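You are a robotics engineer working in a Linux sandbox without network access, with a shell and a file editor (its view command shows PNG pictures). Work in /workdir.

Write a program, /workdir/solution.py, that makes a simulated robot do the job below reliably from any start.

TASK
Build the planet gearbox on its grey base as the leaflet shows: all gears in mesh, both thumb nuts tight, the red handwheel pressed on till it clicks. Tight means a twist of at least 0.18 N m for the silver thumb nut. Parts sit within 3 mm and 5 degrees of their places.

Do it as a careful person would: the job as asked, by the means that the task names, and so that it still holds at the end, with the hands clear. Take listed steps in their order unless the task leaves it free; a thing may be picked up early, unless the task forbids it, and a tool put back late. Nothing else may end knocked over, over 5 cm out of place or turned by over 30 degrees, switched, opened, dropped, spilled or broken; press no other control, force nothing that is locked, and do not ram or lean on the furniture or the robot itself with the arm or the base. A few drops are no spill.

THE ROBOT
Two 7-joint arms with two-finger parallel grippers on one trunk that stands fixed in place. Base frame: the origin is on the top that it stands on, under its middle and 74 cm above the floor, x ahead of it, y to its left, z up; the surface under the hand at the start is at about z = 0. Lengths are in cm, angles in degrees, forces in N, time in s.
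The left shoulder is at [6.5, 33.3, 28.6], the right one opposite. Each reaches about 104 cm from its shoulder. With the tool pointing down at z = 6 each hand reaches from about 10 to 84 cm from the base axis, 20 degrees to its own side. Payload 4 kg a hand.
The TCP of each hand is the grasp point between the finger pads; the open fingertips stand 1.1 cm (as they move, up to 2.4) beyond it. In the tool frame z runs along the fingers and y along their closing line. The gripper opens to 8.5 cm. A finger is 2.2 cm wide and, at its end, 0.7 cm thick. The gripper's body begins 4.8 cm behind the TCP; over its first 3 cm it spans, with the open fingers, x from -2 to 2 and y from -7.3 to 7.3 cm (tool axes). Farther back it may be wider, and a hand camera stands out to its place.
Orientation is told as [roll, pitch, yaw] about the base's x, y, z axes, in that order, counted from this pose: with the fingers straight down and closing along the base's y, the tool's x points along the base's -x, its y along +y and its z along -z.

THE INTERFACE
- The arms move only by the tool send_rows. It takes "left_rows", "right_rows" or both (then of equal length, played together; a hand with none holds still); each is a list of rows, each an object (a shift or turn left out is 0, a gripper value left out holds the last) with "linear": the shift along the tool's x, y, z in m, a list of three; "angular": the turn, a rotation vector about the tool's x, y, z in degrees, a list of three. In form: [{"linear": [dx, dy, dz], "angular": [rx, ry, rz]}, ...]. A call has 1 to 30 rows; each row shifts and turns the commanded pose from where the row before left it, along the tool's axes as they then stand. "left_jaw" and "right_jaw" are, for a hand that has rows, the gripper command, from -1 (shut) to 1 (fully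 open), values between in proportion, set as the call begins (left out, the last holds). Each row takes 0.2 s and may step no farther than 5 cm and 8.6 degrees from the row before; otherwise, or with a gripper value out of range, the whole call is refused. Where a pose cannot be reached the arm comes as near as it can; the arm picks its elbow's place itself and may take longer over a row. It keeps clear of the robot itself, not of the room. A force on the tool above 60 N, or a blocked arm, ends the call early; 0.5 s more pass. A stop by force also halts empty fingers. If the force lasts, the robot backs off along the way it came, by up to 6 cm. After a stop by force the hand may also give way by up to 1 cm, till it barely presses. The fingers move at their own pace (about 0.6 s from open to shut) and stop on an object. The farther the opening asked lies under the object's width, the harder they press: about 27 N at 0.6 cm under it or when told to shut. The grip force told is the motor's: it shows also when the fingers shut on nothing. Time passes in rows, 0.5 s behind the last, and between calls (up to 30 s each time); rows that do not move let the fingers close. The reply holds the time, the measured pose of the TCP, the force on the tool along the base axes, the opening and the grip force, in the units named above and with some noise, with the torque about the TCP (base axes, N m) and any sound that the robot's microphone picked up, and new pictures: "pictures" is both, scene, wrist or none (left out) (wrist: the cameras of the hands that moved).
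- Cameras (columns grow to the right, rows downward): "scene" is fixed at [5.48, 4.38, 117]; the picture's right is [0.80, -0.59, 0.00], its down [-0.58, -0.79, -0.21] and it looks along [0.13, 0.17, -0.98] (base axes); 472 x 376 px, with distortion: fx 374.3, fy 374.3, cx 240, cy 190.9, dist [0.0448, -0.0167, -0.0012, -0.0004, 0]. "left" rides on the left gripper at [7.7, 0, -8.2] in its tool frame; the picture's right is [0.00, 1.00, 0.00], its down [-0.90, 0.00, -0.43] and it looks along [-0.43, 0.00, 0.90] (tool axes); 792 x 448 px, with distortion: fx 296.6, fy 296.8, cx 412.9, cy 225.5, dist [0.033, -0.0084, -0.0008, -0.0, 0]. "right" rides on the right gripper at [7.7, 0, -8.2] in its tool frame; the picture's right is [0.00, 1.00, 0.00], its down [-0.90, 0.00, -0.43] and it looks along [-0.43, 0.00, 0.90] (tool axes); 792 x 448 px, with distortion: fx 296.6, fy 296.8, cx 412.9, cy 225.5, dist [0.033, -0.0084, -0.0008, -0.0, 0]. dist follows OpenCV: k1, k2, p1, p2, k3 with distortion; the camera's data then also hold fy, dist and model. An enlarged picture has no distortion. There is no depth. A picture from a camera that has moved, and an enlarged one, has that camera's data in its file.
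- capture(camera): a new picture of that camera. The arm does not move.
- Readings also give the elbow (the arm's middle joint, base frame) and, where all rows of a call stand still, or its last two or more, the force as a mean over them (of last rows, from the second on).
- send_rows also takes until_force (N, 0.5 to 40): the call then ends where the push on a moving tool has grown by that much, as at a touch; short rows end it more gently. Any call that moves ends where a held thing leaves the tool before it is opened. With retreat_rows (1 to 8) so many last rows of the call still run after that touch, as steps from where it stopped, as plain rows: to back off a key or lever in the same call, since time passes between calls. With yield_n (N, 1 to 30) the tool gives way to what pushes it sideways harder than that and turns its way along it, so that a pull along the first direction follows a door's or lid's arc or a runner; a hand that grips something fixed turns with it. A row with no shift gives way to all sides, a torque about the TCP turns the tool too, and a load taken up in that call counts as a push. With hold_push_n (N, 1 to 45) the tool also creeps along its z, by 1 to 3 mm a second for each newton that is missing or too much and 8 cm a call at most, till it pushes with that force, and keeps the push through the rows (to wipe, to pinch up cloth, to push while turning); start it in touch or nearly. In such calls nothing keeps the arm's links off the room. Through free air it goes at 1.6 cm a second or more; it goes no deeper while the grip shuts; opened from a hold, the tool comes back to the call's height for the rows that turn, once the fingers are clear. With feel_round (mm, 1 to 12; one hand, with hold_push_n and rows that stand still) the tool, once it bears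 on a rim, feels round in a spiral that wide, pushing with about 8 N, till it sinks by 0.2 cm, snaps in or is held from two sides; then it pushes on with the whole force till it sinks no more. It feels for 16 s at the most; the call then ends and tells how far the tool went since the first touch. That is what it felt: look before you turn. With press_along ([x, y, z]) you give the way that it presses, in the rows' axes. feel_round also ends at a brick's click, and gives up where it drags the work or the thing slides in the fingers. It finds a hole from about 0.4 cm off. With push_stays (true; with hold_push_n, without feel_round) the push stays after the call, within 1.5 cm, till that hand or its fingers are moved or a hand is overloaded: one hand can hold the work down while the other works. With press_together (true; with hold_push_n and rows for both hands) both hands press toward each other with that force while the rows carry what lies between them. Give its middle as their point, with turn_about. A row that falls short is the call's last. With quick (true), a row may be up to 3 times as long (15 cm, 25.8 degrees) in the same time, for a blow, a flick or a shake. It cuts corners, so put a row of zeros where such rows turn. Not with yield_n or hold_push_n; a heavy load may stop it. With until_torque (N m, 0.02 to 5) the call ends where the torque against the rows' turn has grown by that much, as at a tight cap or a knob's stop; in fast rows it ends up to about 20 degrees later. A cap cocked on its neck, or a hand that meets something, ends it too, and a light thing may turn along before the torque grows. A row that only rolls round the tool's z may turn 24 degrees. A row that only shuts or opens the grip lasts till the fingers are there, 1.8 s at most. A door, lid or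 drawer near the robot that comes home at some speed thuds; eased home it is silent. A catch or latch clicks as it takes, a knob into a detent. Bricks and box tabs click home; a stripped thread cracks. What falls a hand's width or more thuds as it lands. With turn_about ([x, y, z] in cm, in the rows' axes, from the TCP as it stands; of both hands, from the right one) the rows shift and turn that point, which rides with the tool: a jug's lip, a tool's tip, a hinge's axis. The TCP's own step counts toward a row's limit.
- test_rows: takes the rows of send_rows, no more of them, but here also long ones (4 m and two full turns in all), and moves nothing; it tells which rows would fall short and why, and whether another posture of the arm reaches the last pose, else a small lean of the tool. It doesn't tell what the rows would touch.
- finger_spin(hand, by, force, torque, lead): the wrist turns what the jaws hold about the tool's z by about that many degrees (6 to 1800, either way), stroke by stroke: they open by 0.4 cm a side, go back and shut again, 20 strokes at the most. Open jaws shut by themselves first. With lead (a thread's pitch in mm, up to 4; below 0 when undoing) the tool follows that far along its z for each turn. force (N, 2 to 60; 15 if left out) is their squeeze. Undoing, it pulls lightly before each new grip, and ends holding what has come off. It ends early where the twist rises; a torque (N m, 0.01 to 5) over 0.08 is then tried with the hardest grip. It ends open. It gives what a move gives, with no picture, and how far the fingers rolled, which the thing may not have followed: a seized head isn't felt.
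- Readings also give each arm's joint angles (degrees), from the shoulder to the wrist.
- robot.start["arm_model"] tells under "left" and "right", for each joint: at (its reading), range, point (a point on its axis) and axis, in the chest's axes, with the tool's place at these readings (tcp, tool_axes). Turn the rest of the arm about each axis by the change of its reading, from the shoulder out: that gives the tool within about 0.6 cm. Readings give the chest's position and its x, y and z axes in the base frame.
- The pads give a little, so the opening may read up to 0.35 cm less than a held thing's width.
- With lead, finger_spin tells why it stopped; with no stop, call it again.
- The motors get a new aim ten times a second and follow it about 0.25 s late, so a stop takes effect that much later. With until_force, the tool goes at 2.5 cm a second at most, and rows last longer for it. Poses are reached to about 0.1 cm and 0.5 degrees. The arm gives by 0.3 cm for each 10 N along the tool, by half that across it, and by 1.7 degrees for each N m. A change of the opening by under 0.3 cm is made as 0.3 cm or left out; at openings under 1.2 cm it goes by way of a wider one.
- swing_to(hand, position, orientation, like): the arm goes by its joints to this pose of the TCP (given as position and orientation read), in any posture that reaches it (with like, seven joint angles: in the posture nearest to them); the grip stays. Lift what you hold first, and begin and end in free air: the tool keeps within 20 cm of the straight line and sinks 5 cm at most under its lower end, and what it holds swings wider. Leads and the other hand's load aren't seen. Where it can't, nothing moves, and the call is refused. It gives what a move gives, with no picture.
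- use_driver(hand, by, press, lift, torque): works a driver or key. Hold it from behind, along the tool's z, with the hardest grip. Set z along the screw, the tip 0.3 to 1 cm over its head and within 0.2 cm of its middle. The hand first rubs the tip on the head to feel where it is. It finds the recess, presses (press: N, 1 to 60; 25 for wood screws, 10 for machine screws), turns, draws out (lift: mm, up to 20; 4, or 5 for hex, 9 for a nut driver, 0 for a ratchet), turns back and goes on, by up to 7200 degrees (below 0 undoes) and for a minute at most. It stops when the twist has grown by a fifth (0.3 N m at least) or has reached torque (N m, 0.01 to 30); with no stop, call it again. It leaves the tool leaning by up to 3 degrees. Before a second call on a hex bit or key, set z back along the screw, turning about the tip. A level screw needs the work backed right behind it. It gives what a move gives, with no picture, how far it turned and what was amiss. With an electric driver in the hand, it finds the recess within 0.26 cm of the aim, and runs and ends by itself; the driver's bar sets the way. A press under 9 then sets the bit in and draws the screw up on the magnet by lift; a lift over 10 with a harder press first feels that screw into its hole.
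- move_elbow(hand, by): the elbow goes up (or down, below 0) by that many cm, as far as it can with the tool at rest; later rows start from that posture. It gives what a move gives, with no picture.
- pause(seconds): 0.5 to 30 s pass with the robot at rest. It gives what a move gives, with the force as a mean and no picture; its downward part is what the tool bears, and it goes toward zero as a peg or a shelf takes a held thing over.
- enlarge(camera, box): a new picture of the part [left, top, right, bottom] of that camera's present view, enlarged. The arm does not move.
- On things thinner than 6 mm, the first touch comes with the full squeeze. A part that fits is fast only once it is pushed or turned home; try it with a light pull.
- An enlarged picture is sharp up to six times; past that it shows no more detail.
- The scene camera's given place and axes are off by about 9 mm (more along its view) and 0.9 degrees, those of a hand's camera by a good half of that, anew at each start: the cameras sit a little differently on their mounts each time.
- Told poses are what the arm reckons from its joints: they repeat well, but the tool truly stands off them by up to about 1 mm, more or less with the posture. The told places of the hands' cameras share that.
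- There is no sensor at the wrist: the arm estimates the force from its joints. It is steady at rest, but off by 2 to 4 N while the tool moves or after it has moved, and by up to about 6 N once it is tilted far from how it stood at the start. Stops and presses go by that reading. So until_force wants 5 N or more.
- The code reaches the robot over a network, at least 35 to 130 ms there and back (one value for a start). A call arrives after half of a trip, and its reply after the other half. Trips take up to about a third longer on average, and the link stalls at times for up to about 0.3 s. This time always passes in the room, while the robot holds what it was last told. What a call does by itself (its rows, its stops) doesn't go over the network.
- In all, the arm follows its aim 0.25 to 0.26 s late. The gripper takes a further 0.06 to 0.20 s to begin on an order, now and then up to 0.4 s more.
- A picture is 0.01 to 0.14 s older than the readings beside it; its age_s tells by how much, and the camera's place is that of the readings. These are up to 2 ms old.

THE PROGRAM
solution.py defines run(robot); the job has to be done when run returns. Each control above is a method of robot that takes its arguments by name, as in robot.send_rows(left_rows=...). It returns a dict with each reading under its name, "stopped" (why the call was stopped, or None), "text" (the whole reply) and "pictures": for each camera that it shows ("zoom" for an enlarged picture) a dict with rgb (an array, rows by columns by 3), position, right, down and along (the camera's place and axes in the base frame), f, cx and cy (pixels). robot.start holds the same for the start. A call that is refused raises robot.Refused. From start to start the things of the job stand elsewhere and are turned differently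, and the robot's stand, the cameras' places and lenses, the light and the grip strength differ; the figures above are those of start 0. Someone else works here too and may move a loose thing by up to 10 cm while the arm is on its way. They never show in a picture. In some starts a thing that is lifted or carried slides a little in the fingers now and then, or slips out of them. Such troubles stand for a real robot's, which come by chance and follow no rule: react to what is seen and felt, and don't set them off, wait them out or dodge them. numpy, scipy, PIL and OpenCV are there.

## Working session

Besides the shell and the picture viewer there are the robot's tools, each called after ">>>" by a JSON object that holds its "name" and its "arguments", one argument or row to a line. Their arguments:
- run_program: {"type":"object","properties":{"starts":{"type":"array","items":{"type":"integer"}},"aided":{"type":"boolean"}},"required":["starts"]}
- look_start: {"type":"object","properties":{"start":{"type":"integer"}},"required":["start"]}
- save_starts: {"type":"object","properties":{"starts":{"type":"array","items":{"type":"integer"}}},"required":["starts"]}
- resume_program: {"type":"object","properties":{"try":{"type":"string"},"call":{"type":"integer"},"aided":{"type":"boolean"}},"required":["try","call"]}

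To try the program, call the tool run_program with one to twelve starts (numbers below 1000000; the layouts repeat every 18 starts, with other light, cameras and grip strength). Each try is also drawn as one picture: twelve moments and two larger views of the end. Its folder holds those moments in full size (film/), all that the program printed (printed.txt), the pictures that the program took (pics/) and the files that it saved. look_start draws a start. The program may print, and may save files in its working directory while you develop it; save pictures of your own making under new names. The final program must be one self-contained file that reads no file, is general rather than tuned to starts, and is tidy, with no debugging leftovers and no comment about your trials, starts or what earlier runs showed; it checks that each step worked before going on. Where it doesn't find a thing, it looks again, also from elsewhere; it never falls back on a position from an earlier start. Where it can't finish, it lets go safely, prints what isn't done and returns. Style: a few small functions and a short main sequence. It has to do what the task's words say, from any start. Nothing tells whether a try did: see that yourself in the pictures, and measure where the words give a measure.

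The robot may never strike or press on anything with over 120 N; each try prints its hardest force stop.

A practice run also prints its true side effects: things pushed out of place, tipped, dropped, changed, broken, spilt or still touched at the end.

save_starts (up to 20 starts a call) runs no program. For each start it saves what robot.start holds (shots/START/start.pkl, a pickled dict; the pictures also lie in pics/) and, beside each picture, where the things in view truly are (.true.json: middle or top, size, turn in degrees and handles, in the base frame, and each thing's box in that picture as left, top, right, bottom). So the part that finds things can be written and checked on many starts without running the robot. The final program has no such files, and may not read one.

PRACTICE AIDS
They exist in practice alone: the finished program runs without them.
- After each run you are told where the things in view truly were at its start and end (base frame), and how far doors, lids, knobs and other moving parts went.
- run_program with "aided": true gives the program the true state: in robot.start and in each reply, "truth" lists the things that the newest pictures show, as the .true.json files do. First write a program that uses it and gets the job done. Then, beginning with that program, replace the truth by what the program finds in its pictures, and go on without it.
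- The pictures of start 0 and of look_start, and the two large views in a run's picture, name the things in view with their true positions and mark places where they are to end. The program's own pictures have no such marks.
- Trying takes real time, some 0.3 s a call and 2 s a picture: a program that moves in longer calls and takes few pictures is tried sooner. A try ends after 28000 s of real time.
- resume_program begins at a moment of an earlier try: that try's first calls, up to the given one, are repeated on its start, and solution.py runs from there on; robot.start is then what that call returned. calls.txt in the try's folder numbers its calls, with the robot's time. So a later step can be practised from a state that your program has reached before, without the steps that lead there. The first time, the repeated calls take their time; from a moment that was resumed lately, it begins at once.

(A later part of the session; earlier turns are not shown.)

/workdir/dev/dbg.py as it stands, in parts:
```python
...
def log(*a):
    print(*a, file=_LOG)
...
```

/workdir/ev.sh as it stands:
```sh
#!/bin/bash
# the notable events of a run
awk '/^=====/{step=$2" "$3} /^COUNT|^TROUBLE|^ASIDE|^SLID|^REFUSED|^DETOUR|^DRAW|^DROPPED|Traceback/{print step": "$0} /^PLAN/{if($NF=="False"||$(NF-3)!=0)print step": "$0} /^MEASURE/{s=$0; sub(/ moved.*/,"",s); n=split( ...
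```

View /tmp/a.png

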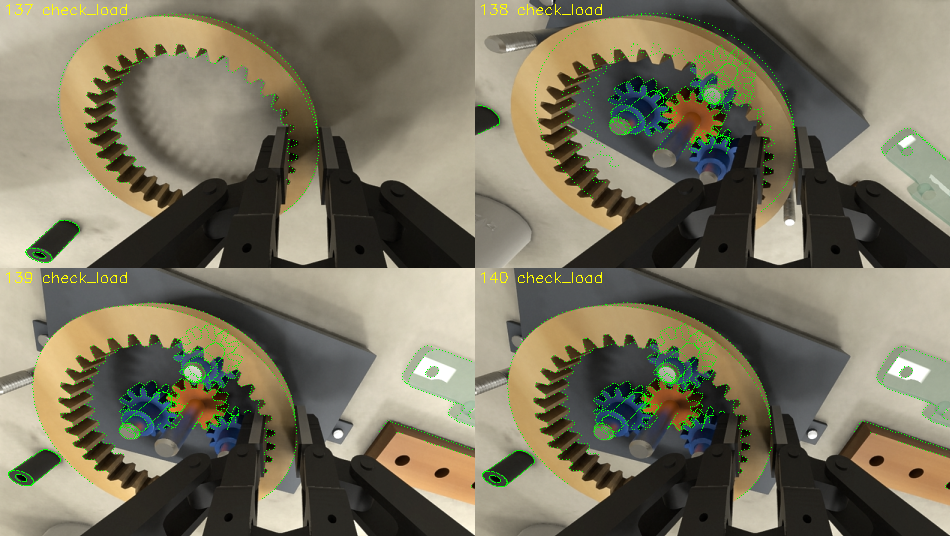

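```bash
cd /workdir; cat /tmp/show.py | head -40; S=.9 C=2 python3 /tmp/show.py 027_start40 129,139,146,147; tail -n 40 runs/027_start40/printed.txt | cut -c1-200
```

```text
import sys; sys.path.insert(0,'/workdir/dev')
from dv import *
run=sys.argv[1]; ims=[]
for n in sys.argv[2].split(','):
    v=load(f'/workdir/runs/{run}/v{int(n):03d}.pkl')
    items=[]
    if len(sys.argv)>3 and sys.argv[3]=='t':
        items=[(Thing(k,p).solid,p) for k,p,f,s in v.d['things'] if k in KINDS]
        if v.d['load']: items.append((SHAPES[v.d['load'][0]], v.d['tool']@v.d['load'][1]))
    s=float(os.environ.get('S',.5))
    ims.append(draw(v,items,s,n+' '+v.d['who']))
tile(ims,int(os.environ.get('C',3)))
The gearbox is built.
```

View /tmp/a.png

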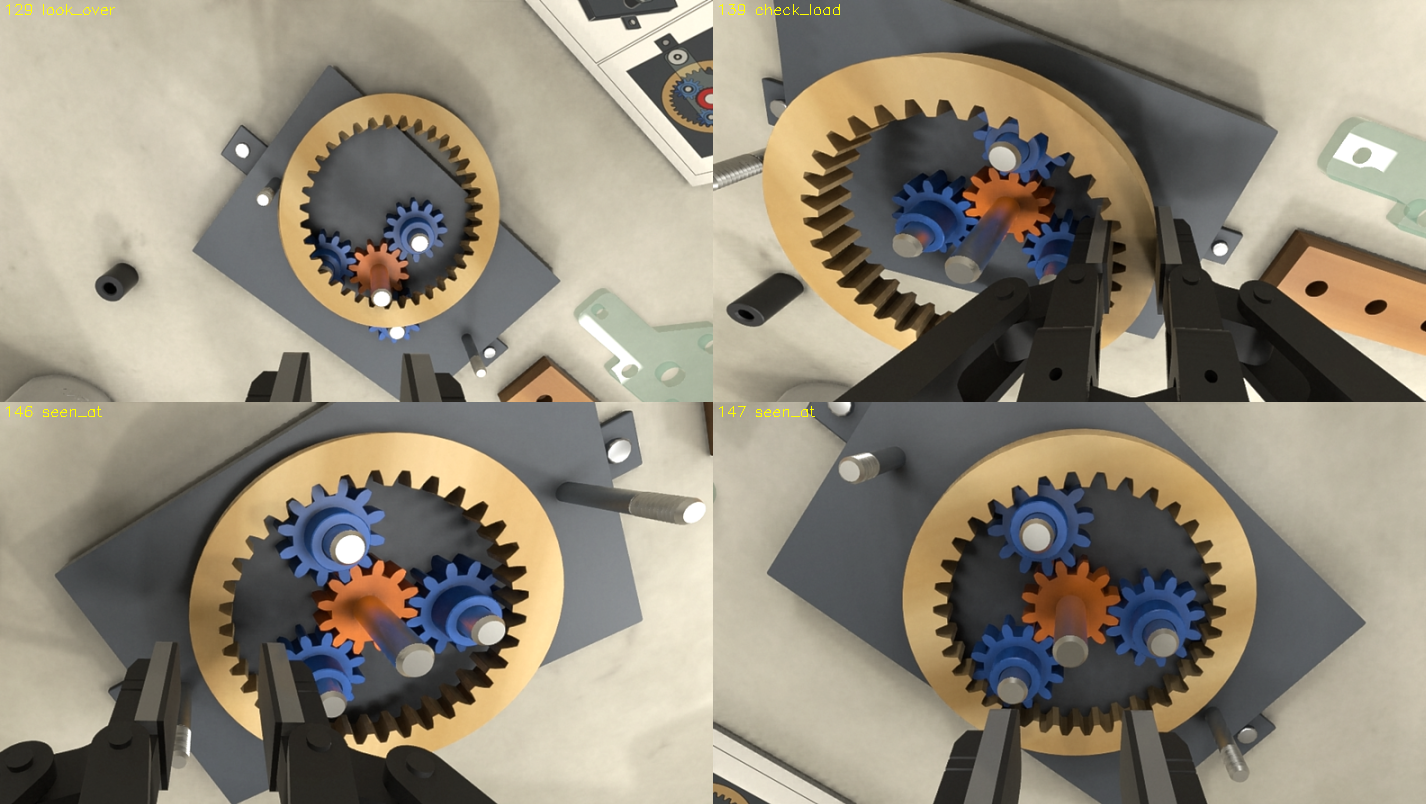

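```bash
cd /workdir; ls runs/027_start40 | grep -v "^v[0-9]" | head -40; ls runs/027_start40/film | head -20; W=150 ./ev.sh 027_start40 | tail -n 60
```

```text
calls.txt
film
film.png
log.txt
pics
printed.txt
s_0.pkl
s_1.pkl
s_10.pkl
s_11.pkl
s_12.pkl
s_13.pkl
s_14.pkl
s_15.pkl
s_16.pkl
s_2.pkl
s_3.pkl
s_4.pkl
s_5.pkl
s_6.pkl
s_7.pkl
s_8.pkl
s_9.pkl
s_scan.pkl
solution.py
00_0s.png
01_77s.png
02_176s.png
03_387s.png
04_733s.png
05_1006s.png
06_1540s.png
07_2101s.png
08_2782s.png
09_3261s.png
10_3815s.png
11_4256s.png
: DETOUR left 7 10
: DETOUR left 5 10
: DETOUR left 3 9
: COUNT {} odd []
2 0 axle: DETOUR right 3 10
2 axle: DROPPED axle [1.69 0.82 8.07] [34.3 20.17 10.84]
2 axle: TROUBLE dropped on purpose
2 axle: SEAT axle [-0.09 0.11 -0.1 ] [-0.05 0.04 0. ] 0.17
2 axle: SEAT axle [-0.08 -0.06 -0.13] [ 0.1 0.09 -0. ] 0.13
2 axle: SEAT axle [-0.13 0.06 -0.05] [ 0.06 -0.05 -0. ] 0.16
4 planet: PLAN planet right [ 75.96 66.72 47.63 9.92 42.99 -22.69] 24 3.7 58 True
4 planet: DROPPED planet [4.5 0.09 7.46] [42.42 22.52 10.16]
4 planet: TROUBLE dropped on purpose
4 planet: DETOUR right 3 8
5 planet: PLAN planet left [ 71.73 37.67 136.02 0.61 36.31 0.12] 30 3.7 63 False
5 planet: ASIDE planet [18.34 6.46 0. ] 0 [-63.38 45.31 105.67 -1.8 58.89 -2.09]
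6 planet: PLAN planet left [ 67.17 30.86 134.52 0.18 26.62 0.18] 12 3.7 48 True
7 ring: DROPPED ring [2.63 3.4 7.53] [36.93 26.01 9.8 ]
7 ring: TROUBLE dropped on purpose
7 ring: PLAN ring left [-2.77 45.41 99.15 -1.37 66.01 -1.2 ] 31 3.3 48 False
7 ring: SLID change [-0.29 -0.07 0.12] [0.44 0.75 1.68] 0.85
7 ring: ASIDE ring [26.21 54.48 -0.01] 0 [ 58.5 35.1 126.02 -0.1 29.44 -1.43]
7 ring: SLID change [-0.02 0. -1.13] [-0.07 0.06 -0.01] 0.86
7 ring: TROUBLE the ring does not go into its seat
7 ring: ASIDE ring [34.2 58.5 -0.01] 0 [ 33.13 38.38 118.94 -0.03 22.59 -6.85]
7 ring: SEAT ring [-0.09 0.06 0.01] [-0.03 -0.09 7.83] 0.51
8 spacer: DROPPED spacer [-1.54 -1.2 7.57] [32.79 12.53 10.42]
8 spacer: TROUBLE dropped on purpose
8 spacer: SEAT spacer [-0.06 0.07 -0.02] [ 0.06 -0. -0. ] 0.27
8 spacer: SEAT spacer [ 0.06 -0.11 0.11] [-0.08 0.1 0. ] 0.22
8 spacer: SEAT spacer [-0.09 0.08 0.01] [0.01 0.12 0. ] 0.27
8 spacer: PLAN spacer left [-37.47 30.12 127.07 0.36 22.03 -85.23] 1 3.6 34 True
4 9 spacer: DETOUR right 3 6
12 thumb: TROUBLE the left hand was stopped on its way
12 thumb: PLAN nut left [-55.7 45.88 89.26 0.15 46.32 34.18] 1 4.3 33 True
14 thumb: DROPPED nut [-0.32 -0.82 4.4 ] [34.01 30.39 10.94]
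14 thumb: TROUBLE dropped on purpose
14 thumb: SEAT nut [-0.09 -0.08 0.1 ] [-0.01 -0.03 -0. ] 0.16
2 14 thumb: DETOUR left 3 10
2 14 thumb: DETOUR left 3 8
14 thumb: DETOUR left 8 8
14 thumb: DETOUR left 10 8
14 thumb: TROUBLE no nut is to be found where it can be gripped
14 thumb: SEAT nut [ 0.02 0.06 -0.53] [-0.01 0.09 0. ] 0.54
14 thumb: SEAT nut [-0.01 0.1 -0.53] [-0.11 -0.01 0. ] 0.53
14 thumb: SEAT nut [-0.02 -0.11 -0.03] [ 0. 0.01 -0. ] 0.12
2 14 thumb: DETOUR left 3 10
2 14 thumb: DETOUR left 6 9
2 14 thumb: DETOUR left 8 9
14 thumb: TROUBLE no nut is to be found where it can be gripped
14 thumb: SEAT nut [-0.09 -0.09 0.1 ] [-0.06 0.01 0. ] 0.17
14 thumb: PLAN nut right [ 43.17 57.19 83.44 69.32 54.67 -130.51] 51 4.3 121 False
14 thumb: ASIDE nut [46.52 -6.3 1.35] 90 [ 7.95 50.56 106.66 63.56 46.03 32.52]
14 thumb: PLAN nut right [ 55.5 70.72 58.83 -31.02 91.6 148.76] 50 4.3 94 False
14 thumb: ASIDE nut [ 34.41 -21.5 0.01] 0 [-15.93 45.92 128.17 57.72 42.59 8.41]
```

View /workdir/runs/027_start40/film.png

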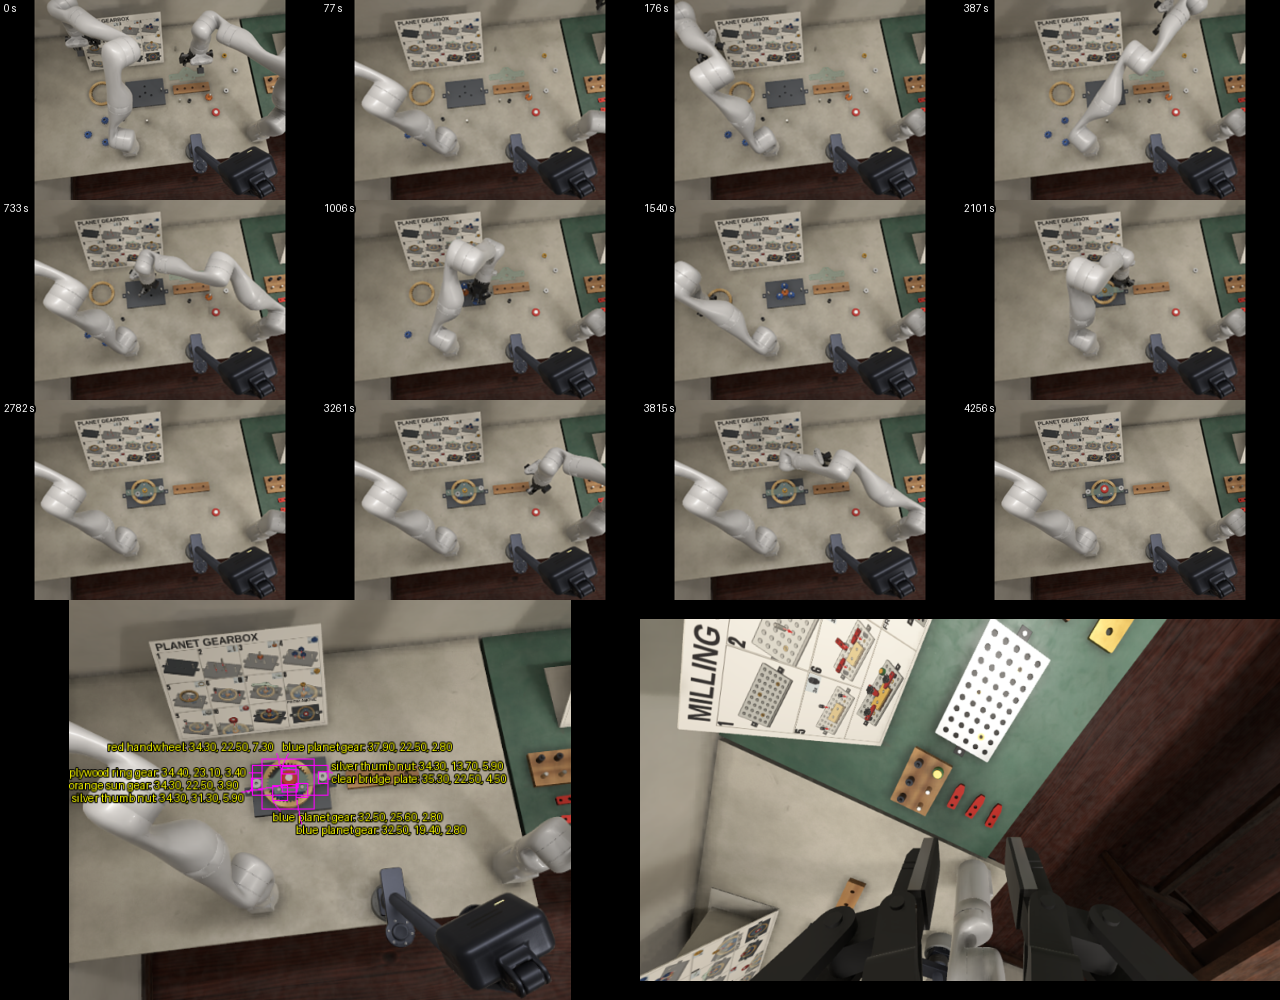

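```bash
cd /workdir; grep -n "seen_at" runs/027_start40/log.txt | tail -n 14 | cut -c1-90; grep -n "^SEAT" runs/027_start40/log.txt | tail -n 16 | sed 's/  */ /g'| cut -c1-90;  sed -n 1,227p src/a_shapes.py
```

```text
1291:  look v188 left seen_at [34.32 13.7   6.55] 6.173704460090763
1328:  look v189 left seen_at [34.32 13.7   5.85] 6.173704460090763
1375:  look v193 right seen_at [34.37 31.23  6.55] 6.173704460090763
1379:  look v194 right seen_at [34.37 31.23  6.55] 6.173704460090763
1383:  look v195 right seen_at [34.37 31.23  6.55] 6.173704460090763
1648:  look v239 right seen_at [34.37 31.23  6.55] 6.173704460090763
1652:  look v240 right seen_at [34.37 31.23  6.55] 6.173704460090763
1656:  look v241 right seen_at [34.37 31.23  6.55] 6.173704460090763
1969:  look v295 right seen_at [34.37 31.23  6.55] 6.173704460090763
1973:  look v296 right seen_at [34.37 31.23  6.55] 6.173704460090763
1977:  look v297 right seen_at [34.37 31.23  6.55] 6.173704460090763
2227:  look v334 left seen_at [34.27 31.3   6.55] 6.173704460090763
2264:  look v335 left seen_at [34.27 31.3   5.85] 6.173704460090763
2309:  look v340 left seen_at [34.3 22.5  7.3] 7.9593951244078145
1164:SEAT plate [-0.01 -0.06 0.11] [-0.25 0.3 0.07] 0.92
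1210:SEAT bush [ 0.01 -0.06 0.08] [-0.57 0.15 0. ] 0.97
1292:SEAT nut [-0.06 -0.01 0.01] [0. 0.37 0. ] 0.98
1329:SEAT nut [-0.02 -0. -0.02] [-0.27 -0.22 -0. ] 0.99
1376:SEAT nut [-0.04 0.09 -0.38] [-0.06 -0.02 0. ] 0.59
1380:SEAT nut [-0.09 -0.08 0.1 ] [-0.01 -0.03 -0. ] 0.16
1384:SEAT nut [-0.06 0.11 -0.41] [-0.06 -0.01 0. ] 0.56
1649:SEAT nut [ 0.02 0.06 -0.53] [-0.01 0.09 0. ] 0.54
1653:SEAT nut [-0.01 0.1 -0.53] [-0.11 -0.01 0. ] 0.53
1657:SEAT nut [-0.02 -0.11 -0.03] [ 0. 0.01 -0. ] 0.12
1970:SEAT nut [ 0.05 0.1 -0.17] [-0.14 0.12 0. ] 0.58
1974:SEAT nut [-0.09 -0.09 0.1 ] [-0.06 0.01 0. ] 0.17
1978:SEAT nut [-0.02 0.06 -0.64] [-0.09 0.01 0. ] 0.57
2228:SEAT nut [-0. -0.01 0.04] [-0.08 0.31 0. ] 0.99
2265:SEAT nut [ 0.06 -0.01 -0.01] [-0.01 -0.25 -0. ] 0.96
2310:SEAT wheel [-0.07 0.04 -0.05] [0.25 0.59 0. ] 0.97
"""Builds the planet gearbox on its grey base, in the order of the leaflet.

Lengths are in cm and angles in degrees; a pose is a 4 x 4 matrix. Things are found by
laying the edges of their shapes over enlarged pictures of the hand cameras.
"""
import random
from collections import namedtuple
from copy import copy
from dataclasses import dataclass, replace
from itertools import islice, product

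import cv2
import numpy as np
from numpy.linalg import inv, norm
from scipy.optimize import least_squares
from scipy.spatial import KDTree
from scipy.spatial.transform import Rotation


class Trouble(Exception):
    """A step did not work out."""


# ---------------------------------------------------------------- poses

def frame(at=(0, 0, 0), turn=(0, 0, 0)):
    pose = np.eye(4)
    pose[:3, :3] = Rotation.from_rotvec(np.asarray(turn, float), degrees=True).as_matrix()
    pose[:3, 3] = at
    return pose


def spin(angle):
    return frame(turn=(0, 0, angle))


def up(height):
    return frame((0, 0, height))


def apply(pose, points):
    return np.asarray(points, float) @ pose[:3, :3].T + pose[:3, 3]


def turn_of(pose):
    return Rotation.from_matrix(pose[:3, :3]).as_rotvec(degrees=True)


def bearing(vector):
    return np.degrees(np.arctan2(vector[1], vector[0]))


def lean_of(pose):
    return np.degrees(np.arccos(np.clip(pose[2, 2], -1, 1)))


def wrap(angle, period=360):
    return (angle + period / 2) % period - period / 2


def polar(radius, angle):
    return np.stack([radius * np.cos(np.radians(angle)), radius * np.sin(np.radians(angle))], -1)


def unit(vectors):
    return vectors / (norm(vectors, axis=-1, keepdims=True) + 1e-12)


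def grid(reach, step, axes=((1, 0, 0), (0, 1, 0))):
    ticks = np.arange(-round(reach / step), round(reach / step) + 1) * step
    return np.array(list(product(ticks, repeat=len(axes)))) @ np.array(axes, float)


# ---------------------------------------------------------------- shapes

def circle(radius, centre=(0, 0)):
    return polar(radius, np.arange(0, 360, 7.5)) + centre


def box(x0, x1, y0, y1):
    return np.array([(x0, y0), (x1, y0), (x1, y1), (x0, y1)], float)


def toothed(count, flank):
    """The outline of a gear; flank holds (radius, half width) from a tooth's root to its tip."""
    radius, half = np.array(flank).T
    side = np.degrees(np.arcsin(half / radius))
    angles = np.r_[-side, side[::-1]] + np.arange(count)[:, None] * 360 / count
    return polar(np.r_[radius, radius[::-1]], angles).reshape(-1, 2)


def along_outline(outline, step):
    """Evenly spaced points of a closed outline, and its direction at each."""
    sides = np.roll(outline, -1, 0) - outline
    ends = np.cumsum(norm(sides, axis=1))
    way = np.arange(step / 2, ends[-1], step)
    k = np.searchsorted(ends, way)
    return outline[k] + sides[k] - unit(sides[k]) * (ends[k] - way)[:, None], unit(sides[k])


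def at_height(points, z):
    return np.c_[points, np.full(len(points), z)]


class Solid:
    """A stack of prisms, each given as (its top, outline, outlines of holes or islands...)."""

    def __init__(self, bottom, *layers, step=0.14):
        self.levels = np.array([bottom] + [layer[0] for layer in layers], float)
        self.outlines = [layer[1:] for layer in layers]
        self.step = step
        self.radius = max(norm(o, axis=1).max() for group in self.outlines for o in group)
        self.middle = np.array([0, 0, (self.levels[0] + self.levels[-1]) / 2])
        self.size = np.hypot(self.radius, self.middle[2] - bottom)
        self.large = bool(self.size > 5)
        self.cell = self.radius / 250
        self.filled = np.zeros((len(layers) + 2, 512, 512), np.uint8)
        for mask, group in zip(self.filled[1:], self.outlines):
            cv2.fillPoly(mask, [np.int32(np.round(16 * (o / self.cell + 256))) for o in group], 1, shift=4)
        self.core = np.array([cv2.erode(mask, np.ones((3, 3))) for mask in self.filled])
        self.rims, self.rim_ways = map(np.vstack, zip(*self.open_rims()))
        self.skin = np.vstack(list(self.face_points(max(0.4, 2.5 * step))))

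    def prisms(self):
        return [(z0, z1, o) for z0, z1, group in zip(self.levels, self.levels[1:], self.outlines) for o in group]

    def holds(self, points, masks):
        column, row = np.moveaxis(np.clip(points[..., :2] / self.cell + 256.5, 0, 511).astype(int), -1, 0)
        return masks[np.searchsorted(self.levels, points[..., 2]), row, column] > 0

    def face_points(self, step):
        for z0, z1, outline in self.prisms():
            for z in np.linspace(z0, z1, int((z1 - z0) / step) + 2):
                yield at_height(along_outline(outline, step)[0], z)
        for z in self.levels[1:]:
            points = grid(self.radius, step) + (0, 0, z)
            yield points[self.holds(points - (0, 0, 0.01), self.filled) & ~self.holds(points + (0, 0, 0.01), self.filled)]

    def open_rims(self):
        for z0, z1, outline in self.prisms():
            points, ways = along_outline(outline, self.step)
            across = ways[:, ::-1] * [1, -1] * max(0.03, 1.6 * self.cell)
            if self.holds(at_height(points - across, (z0 + z1) / 2), self.filled).mean() < 0.5:
                across = -across
            for z, beyond in ((z0, z0 - 0.01), (z1, z1 + 0.01)):
                bare = ~self.holds(at_height(points - across, beyond), self.filled)
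                yield at_height(points, z)[bare], at_height(ways, 0)[bare]

    def edges(self, eye):
        """Points and directions of the rims, and of the upright edges that bound it as seen from eye."""
        points = [self.rims]
        for z0, z1, outline in self.prisms():
            sides, sight = np.roll(outline, -1, 0) - outline, eye[:2] - outline
            facing = sides[:, 0] * sight[:, 1] > sides[:, 1] * sight[:, 0]
            corners = outline[facing != np.roll(facing, 1)]
            step = self.step * norm(eye) / max(norm(eye[:2]), 0.1)
            points += [at_height(corners, z) for z in np.arange(z0 + step, z1 - step / 2, step)]
        points = np.vstack(points)
        return points, np.vstack([self.rim_ways, np.tile([0, 0, 1], (len(points) - len(self.rims), 1))])

    def hides(self, points, eye):
        """Whether the solid is in the way from each of the points to the eye."""
        rays = unit(eye - points)
        nearest = ((self.middle - points) * rays).sum(1)
        ends = np.sort((self.levels[[0, -1]] - points[:, 2:]) / (rays[:, 2:] + 1e-9))
        enter = np.maximum(np.maximum(ends[:, 0], nearest - self.size), 0.12)
        leave = np.minimum(np.minimum(ends[:, 1], nearest + self.size), norm(eye - points, axis=1))
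        hidden = (enter < leave) & (norm(points + nearest[:, None] * rays - self.middle, axis=1) < self.size)
        depths = np.linspace(enter[hidden], leave[hidden], 32, axis=1)[..., None]
        hidden[hidden] = self.holds(points[hidden, None] + rays[hidden, None] * depths, self.core).any(1)
        return hidden


GEAR = toothed(12, [(1.42, 0.185), (1.70, 0.215), (1.88, 0.175), (2.05, 0.09)])
RING_TEETH = toothed(36, [(5.20, 0.305), (5.72, 0.135)])
AXLE_SEATS = polar(3.6, np.array([0, 120, 240]))
STUD_SEATS = np.array([(0, -8.8), (0, 8.8)])
HALF_PLATE = np.array([(-3, 4.1), (-2.9, 4.32), (-2.7, 4.4), (-1.75, 4.42), (-1.6, 4.6), (-1.6, 9.3), (-1.5, 9.7),
                       (-1.2, 10), (-0.8, 10.1), (0.8, 10.1), (1.2, 10), (1.5, 9.7), (1.6, 9.3), (1.6, 4.5),
                       (1.7, 4.2), (4.6, 1.6), (4.75, 1.35), (4.8, 1.05)])
PLATE_OUTLINE = np.vstack([HALF_PLATE, HALF_PLATE[::-1] * [1, -1]])
BASE_END = np.array([(7.5, 10.5), (1.2, 10.5), (1.2, 12.7), (-1.2, 12.7), (-1.2, 10.5), (-7.5, 10.5)])
BASE = Solid(-1.6, (-1.2, np.vstack([BASE_END, -BASE_END])),
             (-1, box(-7.5, 7.5, -10.5, 10.5), circle(0.5, (0, -11.5)), circle(0.5, (0, 11.5))),
             (0, box(-7.5, 7.5, -10.5, 10.5), circle(0.6), *[circle(0.6, c) for c in AXLE_SEATS]),
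             (4.55, *[circle(0.39, c) for c in STUD_SEATS]), (4.7, *[circle(0.3, c) for c in STUD_SEATS]), step=0.3)
BASE_HEIGHT = 1.6
POST = Solid(0, (50, circle(5.5)), step=0.8)
LEAFLET = Solid(-21, (21, np.array([(-9.65, 0), (9.65, 0), (5.1, 26.5)])), step=0.6)
MAST = Solid(0, (4, circle(5.8)), (9.9, box(-12, 7.3, -3.2, 3.2)), (50, box(-20, 1.5, -3.2, 3.2)), step=0.5)
FIXTURES = dict(base=BASE, post=POST, mast=MAST, leaflet=LEAFLET)
SHAPES = dict(
    axle=Solid(0, (0.2, circle(0.47)), (4.4, circle(0.6)), (4.6, circle(0.47)), step=0.1),
    sun=Solid(0, (0.2, circle(0.45)), (1, circle(0.6)), (2.2, GEAR), (6.3, circle(0.6)), (6.5, circle(0.45))),
    planet=Solid(0, (1.2, GEAR, circle(0.64)), (2.4, circle(1.04), circle(0.64))),
    ring=Solid(0, (1.4, circle(6.9), RING_TEETH), step=0.2),
    spacer=Solid(0, (2.5, circle(0.97), circle(0.46)), step=0.1),
    plate=Solid(0, (0.9, PLATE_OUTLINE, circle(0.92), *[circle(0.64, c) for c in AXLE_SEATS],
                    *[circle(0.45, c) for c in STUD_SEATS]), step=0.25),
    bush=Solid(0, (0.9, circle(0.88), circle(0.63)), (1.7, circle(1.28), circle(0.63)), step=0.1),
    nut=Solid(0, (0.6, circle(0.9), circle(0.43)), (1.7, circle(1.34), circle(0.43)), step=0.1),
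    wheel=Solid(0, (1, circle(1.05), circle(0.62)), (2.15, circle(2.17)), (2.38, circle(1.95)), (2.4, circle(1))),
    holder=Solid(0, (1.6, box(-2.5, 2.5, -10, 10), *[circle(0.65, (0, y)) for y in (-6.6, -0.6, 3.6, 7.8)]), step=0.3),
)


@dataclass(eq=False)
class Thing:
    kind: str
    pose: np.ndarray
    fitted: bool = False
    score: float = 1.0
    solid: Solid = None

    def __post_init__(self):
        self.solid = self.solid or {**SHAPES, **FIXTURES}[self.kind]

    @property
    def middle(self):
        return apply(self.pose, self.solid.middle)

    @property
    def skin(self):
        return apply(self.pose, self.solid.skin)

    def hides(self, points, eye):
        return self.solid.hides(apply(inv(self.pose), points), apply(inv(self.pose), eye))
```

```bash
cd /workdir; sed -n '967,1170p' runs/027_start40/log.txt | grep -v "^ #" | grep -v stance | sed 's/  */ /g' | cut -c1-110 | head -70
```

```text
===== 8 spacer cpu 370 wall 1814
 #824 1592.5 l send_4 {'left_jaw': -0.15} [34.28, 22.53, 14.59] [0.0, -0.1, 40.0] F [-1.06, 2.3, 0.62] g 3.6 0
 #825 1594.6 l swing0 [33.16, 10.83, 11.72] [0.0, 0.2, 20.2] F [-0.9, 2.0, -0.4] g 3.6 0.0 j [40, 22, 1, 120, 
 #826 1596.2 l swing0 [27.12, -0.88, 8.85] [0.4, 0.1, 0.0] F [-0.4, 0.7, -0.1] g 3.6 0.1 j [60, 30, 2, 113, -2
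 look v148 left look_at [27.13 -0.89 1.32] 6.164427278355437
 #829 1604.6 l swing0 [27.19, -0.84, 7.98] [0.1, -0.1, 117.0] F [1.0, 1.1, 0.7] g 3.6 0.1 j [58, 31, 0, 113, -
 #830 1605.8 l send_3 [27.04, -0.95, 6.6] [-0.1, 0.0, 117.4] F [-0.82, 1.5, 0.48] g 3.6 0.0 j [59, 33, 1, 114,
 look v149 left look_at [27.13 -0.89 1.32] 6.164427278355437
MEASURE spacer [27.07 -0.91 1.29] 0.0 0.98 moved [-0.06 -0.01 -0.03] 2
PLAN spacer left [-58.16 36.95 115.32 0.01 27.73 -3.08] 0 3.6 31 True
 #833 1609.4 l send_4 {'left_jaw': -0.15} [27.04, -0.95, 6.61] [-0.1, 0.0, 117.4] F [-0.69, 1.86, 1.21] g 3.6 
 #834 1611.2 l send_3 [27.1, -0.89, 8.01] [-0.1, 0.0, 117.4] F [-0.06, 1.99, 0.15] g 3.6 0.1 j [58, 31, 1, 114
 #835 1612.3 l swing0 [27.09, -0.88, 7.99] [-0.1, 0.0, 124.8] F [-2.2, 3.1, -1.7] g 3.6 0.1 j [58, 31, -1, 114
 #836 1613.4 l send_3 [26.98, -0.91, 6.56] [-0.1, 0.0, 124.8] F [-0.83, 1.7, 1.67] g 3.6 0.0 j [58, 33, -1, 11
 #837 1615.6 l send_8 {'until_force': 10} [27.07, -0.91, 4.06] [-0.1, 0.0, 125.3] F [-0.3, 2.02, 1.21] g 3.6 0
 #838 1617.1 l send_5 {'until_force': 10} [27.09, -0.89, 3.4] [0.4, 0.1, 124.8] F [-0.58, 1.49, 0.2] g 3.6 0.1
 #839 1618.8 l send_4 {'left_jaw': -1.0} [27.09, -0.89, 3.4] [0.4, 0.1, 124.8] F [-0.85, 1.49, 0.17] g 1.92 42
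 #840 1620.4 l send_5 [27.15, -0.93, 5.39] [0.4, 0.1, 124.8] F [-0.79, 2.72, -0.18] g 1.92 41.5 j [57, 34, -1,
 look v150 left check_load [27.13 -0.95 3.28] 5.164427278355437
LOAD spacer [-0. 0.02 3.37] change [-0. 0.02 0.01] [ 0. -0. 0.] 0.97
 #843 1625.9 l swing0 [32.83, 12.54, 12.54] [0.2, 0.1, 95.3] F [-0.8, 2.5, 0.6] g 1.92 42.0 j [34, 20, -3, 122
DROPPED spacer [-1.54 -1.2 7.57] [32.79 12.53 10.42]
 #844 1627.5 l send_4 {'left_jaw': -0.29} [32.83, 12.53, 12.54] [0.2, 0.1, 94.7] F [-1.3, 1.35, 0.75] g 3.0 0.
 #845 1629.0 l pause0 {'seconds': 1.0} [32.83, 12.53, 12.54] [0.2, 0.1, 94.7] F [-1.37, 1.18, 0.76] g 3.0 0.1 
 #846 1630.8 l send_4 {'left_jaw': -1.0} [32.83, 12.53, 12.53] [0.2, 0.1, 94.7] F [-1.38, 1.18, 0.77] g 0.0 32
TROUBLE dropped on purpose
 #847 1633.3 l send_8 {'until_force': 20} [32.82, 12.61, 16.55] [0.2, 0.2, 94.7] F [-0.81, 1.91, -1.24] g 0.0 
 #848 1635.0 l send_4 {'left_jaw': -0.34} [32.82, 12.62, 16.55] [0.2, 0.2, 94.7] F [-0.84, 1.91, -1.41] g 2.81
 #849 1637.4 l send_9 [32.84, 12.55, 21.5] [0.2, 0.2, 94.8] F [-1.86, 0.55, -0.78] g 2.81 0.0 j [33, 11, -4, 1
 #850 1642.2 l swing0 [34.27, 13.76, 14.61] [0.1, 0.1, 20.3] F [0.0, 2.0, -0.6] g 2.81 0.1 j [31, 18, -4, 119,
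 look v151 left seen_at [34.32 13.7 2.85] 6.164427278355437
SEAT spacer [-0.06 0.07 -0.02] [ 0.06 -0. -0. ] 0.27
 #853 1648.5 l swing0 [34.31, 13.78, 14.58] [0.3, 0.1, 100.1] F [-0.6, 2.3, 1.4] g 2.81 0.1 j [36, 18, 2, 119,
 look v152 left seen_at [34.32 13.7 2.85] 6.164427278355437
SEAT spacer [ 0.06 -0.11 0.11] [-0.08 0.1 0. ] 0.22
 #856 1654.6 l swing0 [34.32, 13.77, 14.59] [-0.1, 0.1, 20.2] F [-0.1, 3.1, -0.5] g 2.81 0.0 j [31, 18, -4, 11
 look v153 left seen_at [34.32 13.7 2.85] 6.164427278355437
SEAT spacer [-0.09 0.08 0.01] [0.01 0.12 0. ] 0.27
 #859 1657.1 l swing0 [32.77, 12.64, 18.01] [-0.2, 0.0, 20.2] F [-0.4, 1.4, -1.9] g 2.81 0.1 j [38, 13, 1, 117
 look v154 left look_over [32.78 12.6 0. ] 22
 look v155 left look_over [33.6 7.65 1.5 ] 6.955534097944296
SEEN spacer [32.7 6.46 1.25] 0 0.0
 look v156 left look_over [31.15 29.17 1.5 ] 6.955534097944296
SEEN spacer [32.28 25.01 5.14] 28 0.47
 look v157 left look_over [29.05 20.11 1.5 ] 6.955534097944296
SEEN spacer [30.18 20.36 6. ] 81 0.32
 look v158 left look_over [33.08 13.09 1.5 ] 6.955534097944296
SEEN spacer [33.15 12.66 2.89] 19 0.95
 #870 1689.4 l send_4 {'left_jaw': -0.15} [32.78, 12.66, 17.96] [-0.1, 0.1, 20.2] F [-0.41, 1.43, -2.1] g 3.6 
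 #871 1694.7 l swing0 [33.14, 12.68, 11.98] [0.1, -0.2, 99.9] F [-1.2, 1.6, -0.7] g 3.6 0.0 j [37, 21, 0, 122,
 #872 1696.0 l send_4 [33.16, 12.66, 10.5] [0.0, -0.1, 99.9] F [0.54, 0.94, 1.67] g 3.6 0.2 j [37, 23, 0, 123,
 look v159 left look_at [33.15 12.66 2.89] 6.164427278355437
 #875 1698.9 l send_3 [33.17, 12.7, 11.99] [0.0, -0.1, 99.9] F [0.2, 2.01, 0.31] g 3.6 0.2 j [37, 21, 0, 122, 
 #876 1705.0 l swing0 [32.74, 12.17, 11.97] [-4.9, 8.0, -175.9] F [-1.0, 2.4, 0.5] g 3.6 0.0 j [47, 20, 1, 124
 #877 1706.6 l send_5 [32.76, 12.15, 8.74] [-4.6, 7.9, -175.6] F [-1.35, 1.63, -0.18] g 3.6 0.0 j [48, 25, 2, 
 look v160 left look_at [33.15 12.66 2.89] 6.164427278355437
MEASURE spacer [32.84 12.54 2.9 ] 0.8 0.97 moved [-0.31 -0.12 0.01] 2
PLAN spacer left [-37.47 30.12 127.07 0.36 22.03 -85.23] 1 3.6 34 True
 #880 1720.0 l send_4 {'left_jaw': -0.15} [32.77, 12.14, 8.74] [-4.6, 7.9, -175.6] F [-0.8, 1.47, -0.29] g 3.6
 #881 1722.0 l send_3 [32.74, 12.16, 9.96] [-4.6, 7.9, -175.6] F [-1.52, 2.49, -1.49] g 3.6 0.0 j [47, 23, 2, 
 #882 1723.6 l swing0 [32.8, 12.66, 9.97] [0.8, 0.3, -132.5] F [-1.2, 2.2, -0.4] g 3.6 0.1 j [39, 23, 2, 125, 
 #883 1725.0 l send_4 [32.74, 12.58, 8.24] [0.8, 0.3, -132.6] F [-0.14, 2.32, -0.09] g 3.6 0.1 j [39, 25, 2, 1
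 #884 1727.1 l send_8 {'until_force': 10} [32.76, 12.5, 5.64] [0.8, 0.3, -132.6] F [-0.49, 2.61, 0.43] g 3.6 0
 #885 1728.6 l send_5 {'until_force': 10} [32.84, 12.56, 5.04] [0.4, 0.0, -132.6] F [0.03, 1.32, -0.69] g 3.6 
 #886 1730.4 l send_4 {'left_jaw': -1.0} [32.84, 12.56, 5.04] [0.4, 0.0, -132.6] F [0.03, 1.19, -0.82] g 1.96 
 #887 1731.9 l send_5 [32.83, 12.57, 7.03] [0.4, 0.0, -132.6] F [-1.24, 2.32, -1.0] g 1.96 41.9 j [38, 27, 2, 
 look v161 left check_load [32.83 12.55 4.89] 5.164427278355437
LOAD spacer [-0.01 0.03 3.4 ] change [-0. 0.02 0.01] [ 0. 0. -0.] 0.91
 #890 1736.1 l send_6 [32.78, 12.59, 12.0] [0.4, 0.0, -132.6] F [-0.11, 0.27, -0.13] g 1.96 41.5 j [39, 20, 2,
 #891 1743.6 l swing0 [34.35, 13.73, 11.97] [-0.5, 0.0, 92.8] F [-0.8, 2.1, 0.4] g 1.96 42.0 j [32, 21, -3, 12
```

```bash
cd /workdir; grep -n "look v1[6-8][0-9]" runs/027_start40/log.txt | cut -c1-60 | tr '\n' ';' | cut -c1-1500; S=.6 C=3 python3 /tmp/show.py 027_start40 147,154,156,157,168,173
```

```text
1035:  look v160 left look_at [33.15 12.66  2.89] 6.16442727;1049:  look v161 left check_load [32.83 12.55  4.89] 5.16442;1054:  look v162 left check_load [34.33 13.66  9.61] 5.16442;1065:  look v163 left seen_at [34.32 13.7   2.85] 6.16442727;1089:  look v164 right look_at [21.14 35.78  1.3 ] 6.1644272;1096:  look v165 right look_at [21.14 35.78  1.3 ] 6.1644272;1108:  look v166 right check_load [21.23 35.86  3.23] 5.1644;1113:  look v167 right check_load [34.38 31.23  9.52] 5.1644;1124:  look v168 right seen_at [34.37 31.23  2.85] 6.1644272;1132:  look v169 right look_at [42.28 -1.63  0.44] 23.283244;1135:  look v170 right look_at [42.28 -1.63  0.44] 23.283244;1147:  look v171 right check_load [42.22 -1.78  2.46] 22.283;1153:  look v172 right check_load [34.37 22.45  9.62] 22.283;1163: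  look v173 right seen_at [34.37 22.43  4.55] 23.283244;1174:  look v174 right look_at [ 51.39 -24.78   0.76] 6.0730;1177:  look v175 right look_at [ 51.39 -24.78   0.76] 6.0730;1189:  look v176 right check_load [ 51.42 -24.73   2.78] 5.0;1197:  look v177 right check_load [34.44 22.44  9.94] 5.0730;1209:  look v178 right seen_at [34.37 22.43  4.95] 6.0730440;1231:  look v179 left look_at [ 30.48 -21.89   0.85] 6.17370;1234:  look v180 left look_at [ 30.48 -21.89   0.85] 6.17370;1246:  look v181 left check_load [ 30.49 -21.74   2.83] 5.17;1255:  look v182 left look_over [35.1  -9.25  0.  ] 22;1256:  look v183 left look_over [35.16 -9.29  1.5 ] 6.967130;1260:  look v184 left look_at [34.86 -9.12
```

View /tmp/a.png

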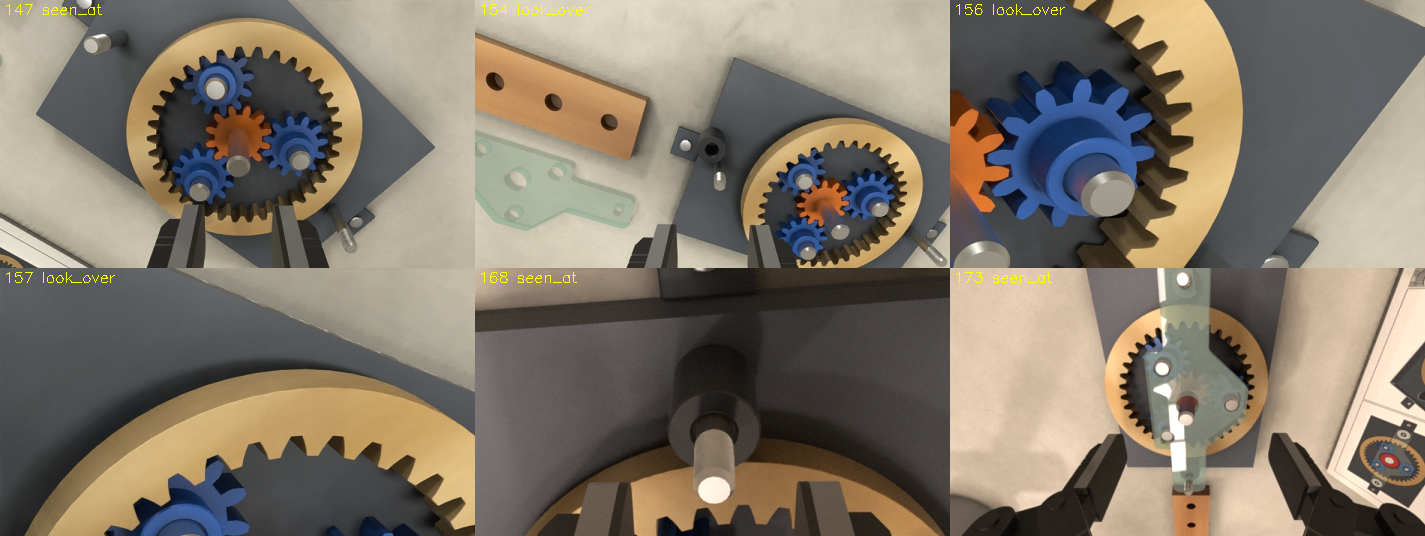

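```bash
cd /workdir; cat > /tmp/st.py <<'E'
import re,glob,collections,numpy as np
rows=[]
for f in sorted(glob.glob('runs/02[3-7]_start*/log.txt')):
    step='';last=None
    for l in open(f):
        if l.startswith('====='): step=' '.join(l.split()[1:3])
        m=re.match(r'\s+look (v\d+) (\w+) seen_at \[(.*?)\]',l)
        if m: last=(m.group(1),[float(x) for x in m.group(3).split()])
        m=re.match(r'SEAT (\w+) \[(.*?)\] \[(.*?)\] ([\d.]+)',l)
        if m: rows.append((f.split('/')[1],step,m.group(1),last[0],last[1],np.linalg.norm([float(x) for x in m.group(2).split()]),float(m.group(4))))
for i,r in enumerate(rows):
    if 0.55<r[6]<0.85:
        nxt=[(q[3],q[6]) for q in rows[i+1:i+3] if q[0]==r[0] and q[2]==r[2] and np.linalg.norm(np.subtract(q[4],r[4]))<.5]
        print(r[0],r[1],r[2],r[3],round(r[5],2),r[6],nxt)
print(len(rows))
print('gear low')
for i,r in enumerate(rows):
    if r[2] in('sun','planet') and r[6]<=0.55 and r[0][:3] in('023','024'): print(r[0],r[1],r[2],r[3],round(r[5],2),r[6])
E
python3 /tmp/st.py | cut -c1-130 | head -90
```

```text
023_start5 6 planet planet v136 0.07 0.8 []
023_start5 7 ring planet v140 0.07 0.8 []
023_start8 9 spacer spacer v211 0.13 0.83 []
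024_start2 11 collar bush v133 0.15 0.74 []
024_start9 5 planet planet v137 0.02 0.84 []
024_start9 6 planet planet v140 0.01 0.84 []
025_start24 11 collar bush v194 0.12 0.8 []
025_start28 6 planet planet v101 0.0 0.63 []
025_start28 7 ring planet v110 0.06 0.84 []
026_start31 6 planet planet v089 0.03 0.63 []
026_start32 11 collar bush v239 0.15 0.8 []
026_start33 2 axle axle v070 0.18 0.82 []
026_start34 7 ring planet v132 0.06 0.67 []
027_start36 11 collar bush v186 0.16 0.78 []
027_start39 7 ring planet v117 0.02 0.63 []
027_start40 7 ring ring v147 0.22 0.64 []
027_start40 14 thumb nut v193 0.39 0.59 [('v194', 0.16), ('v195', 0.56)]
027_start40 14 thumb nut v195 0.43 0.56 [('v239', 0.54), ('v240', 0.53)]
027_start40 14 thumb nut v295 0.2 0.58 [('v296', 0.17), ('v297', 0.57)]
027_start40 14 thumb nut v297 0.64 0.57 [('v334', 0.99)]
027_start41 7 ring planet v160 0.07 0.7 []
027_start41 11 collar bush v204 0.15 0.83 []
1040
gear low
023_start0 7 ring planet v158 0.08 0.23
023_start8 7 ring planet v193 0.05 0.33
024_start16 7 ring planet v115 0.16 0.47
024_start4 6 planet planet v097 0.13 0.34
```

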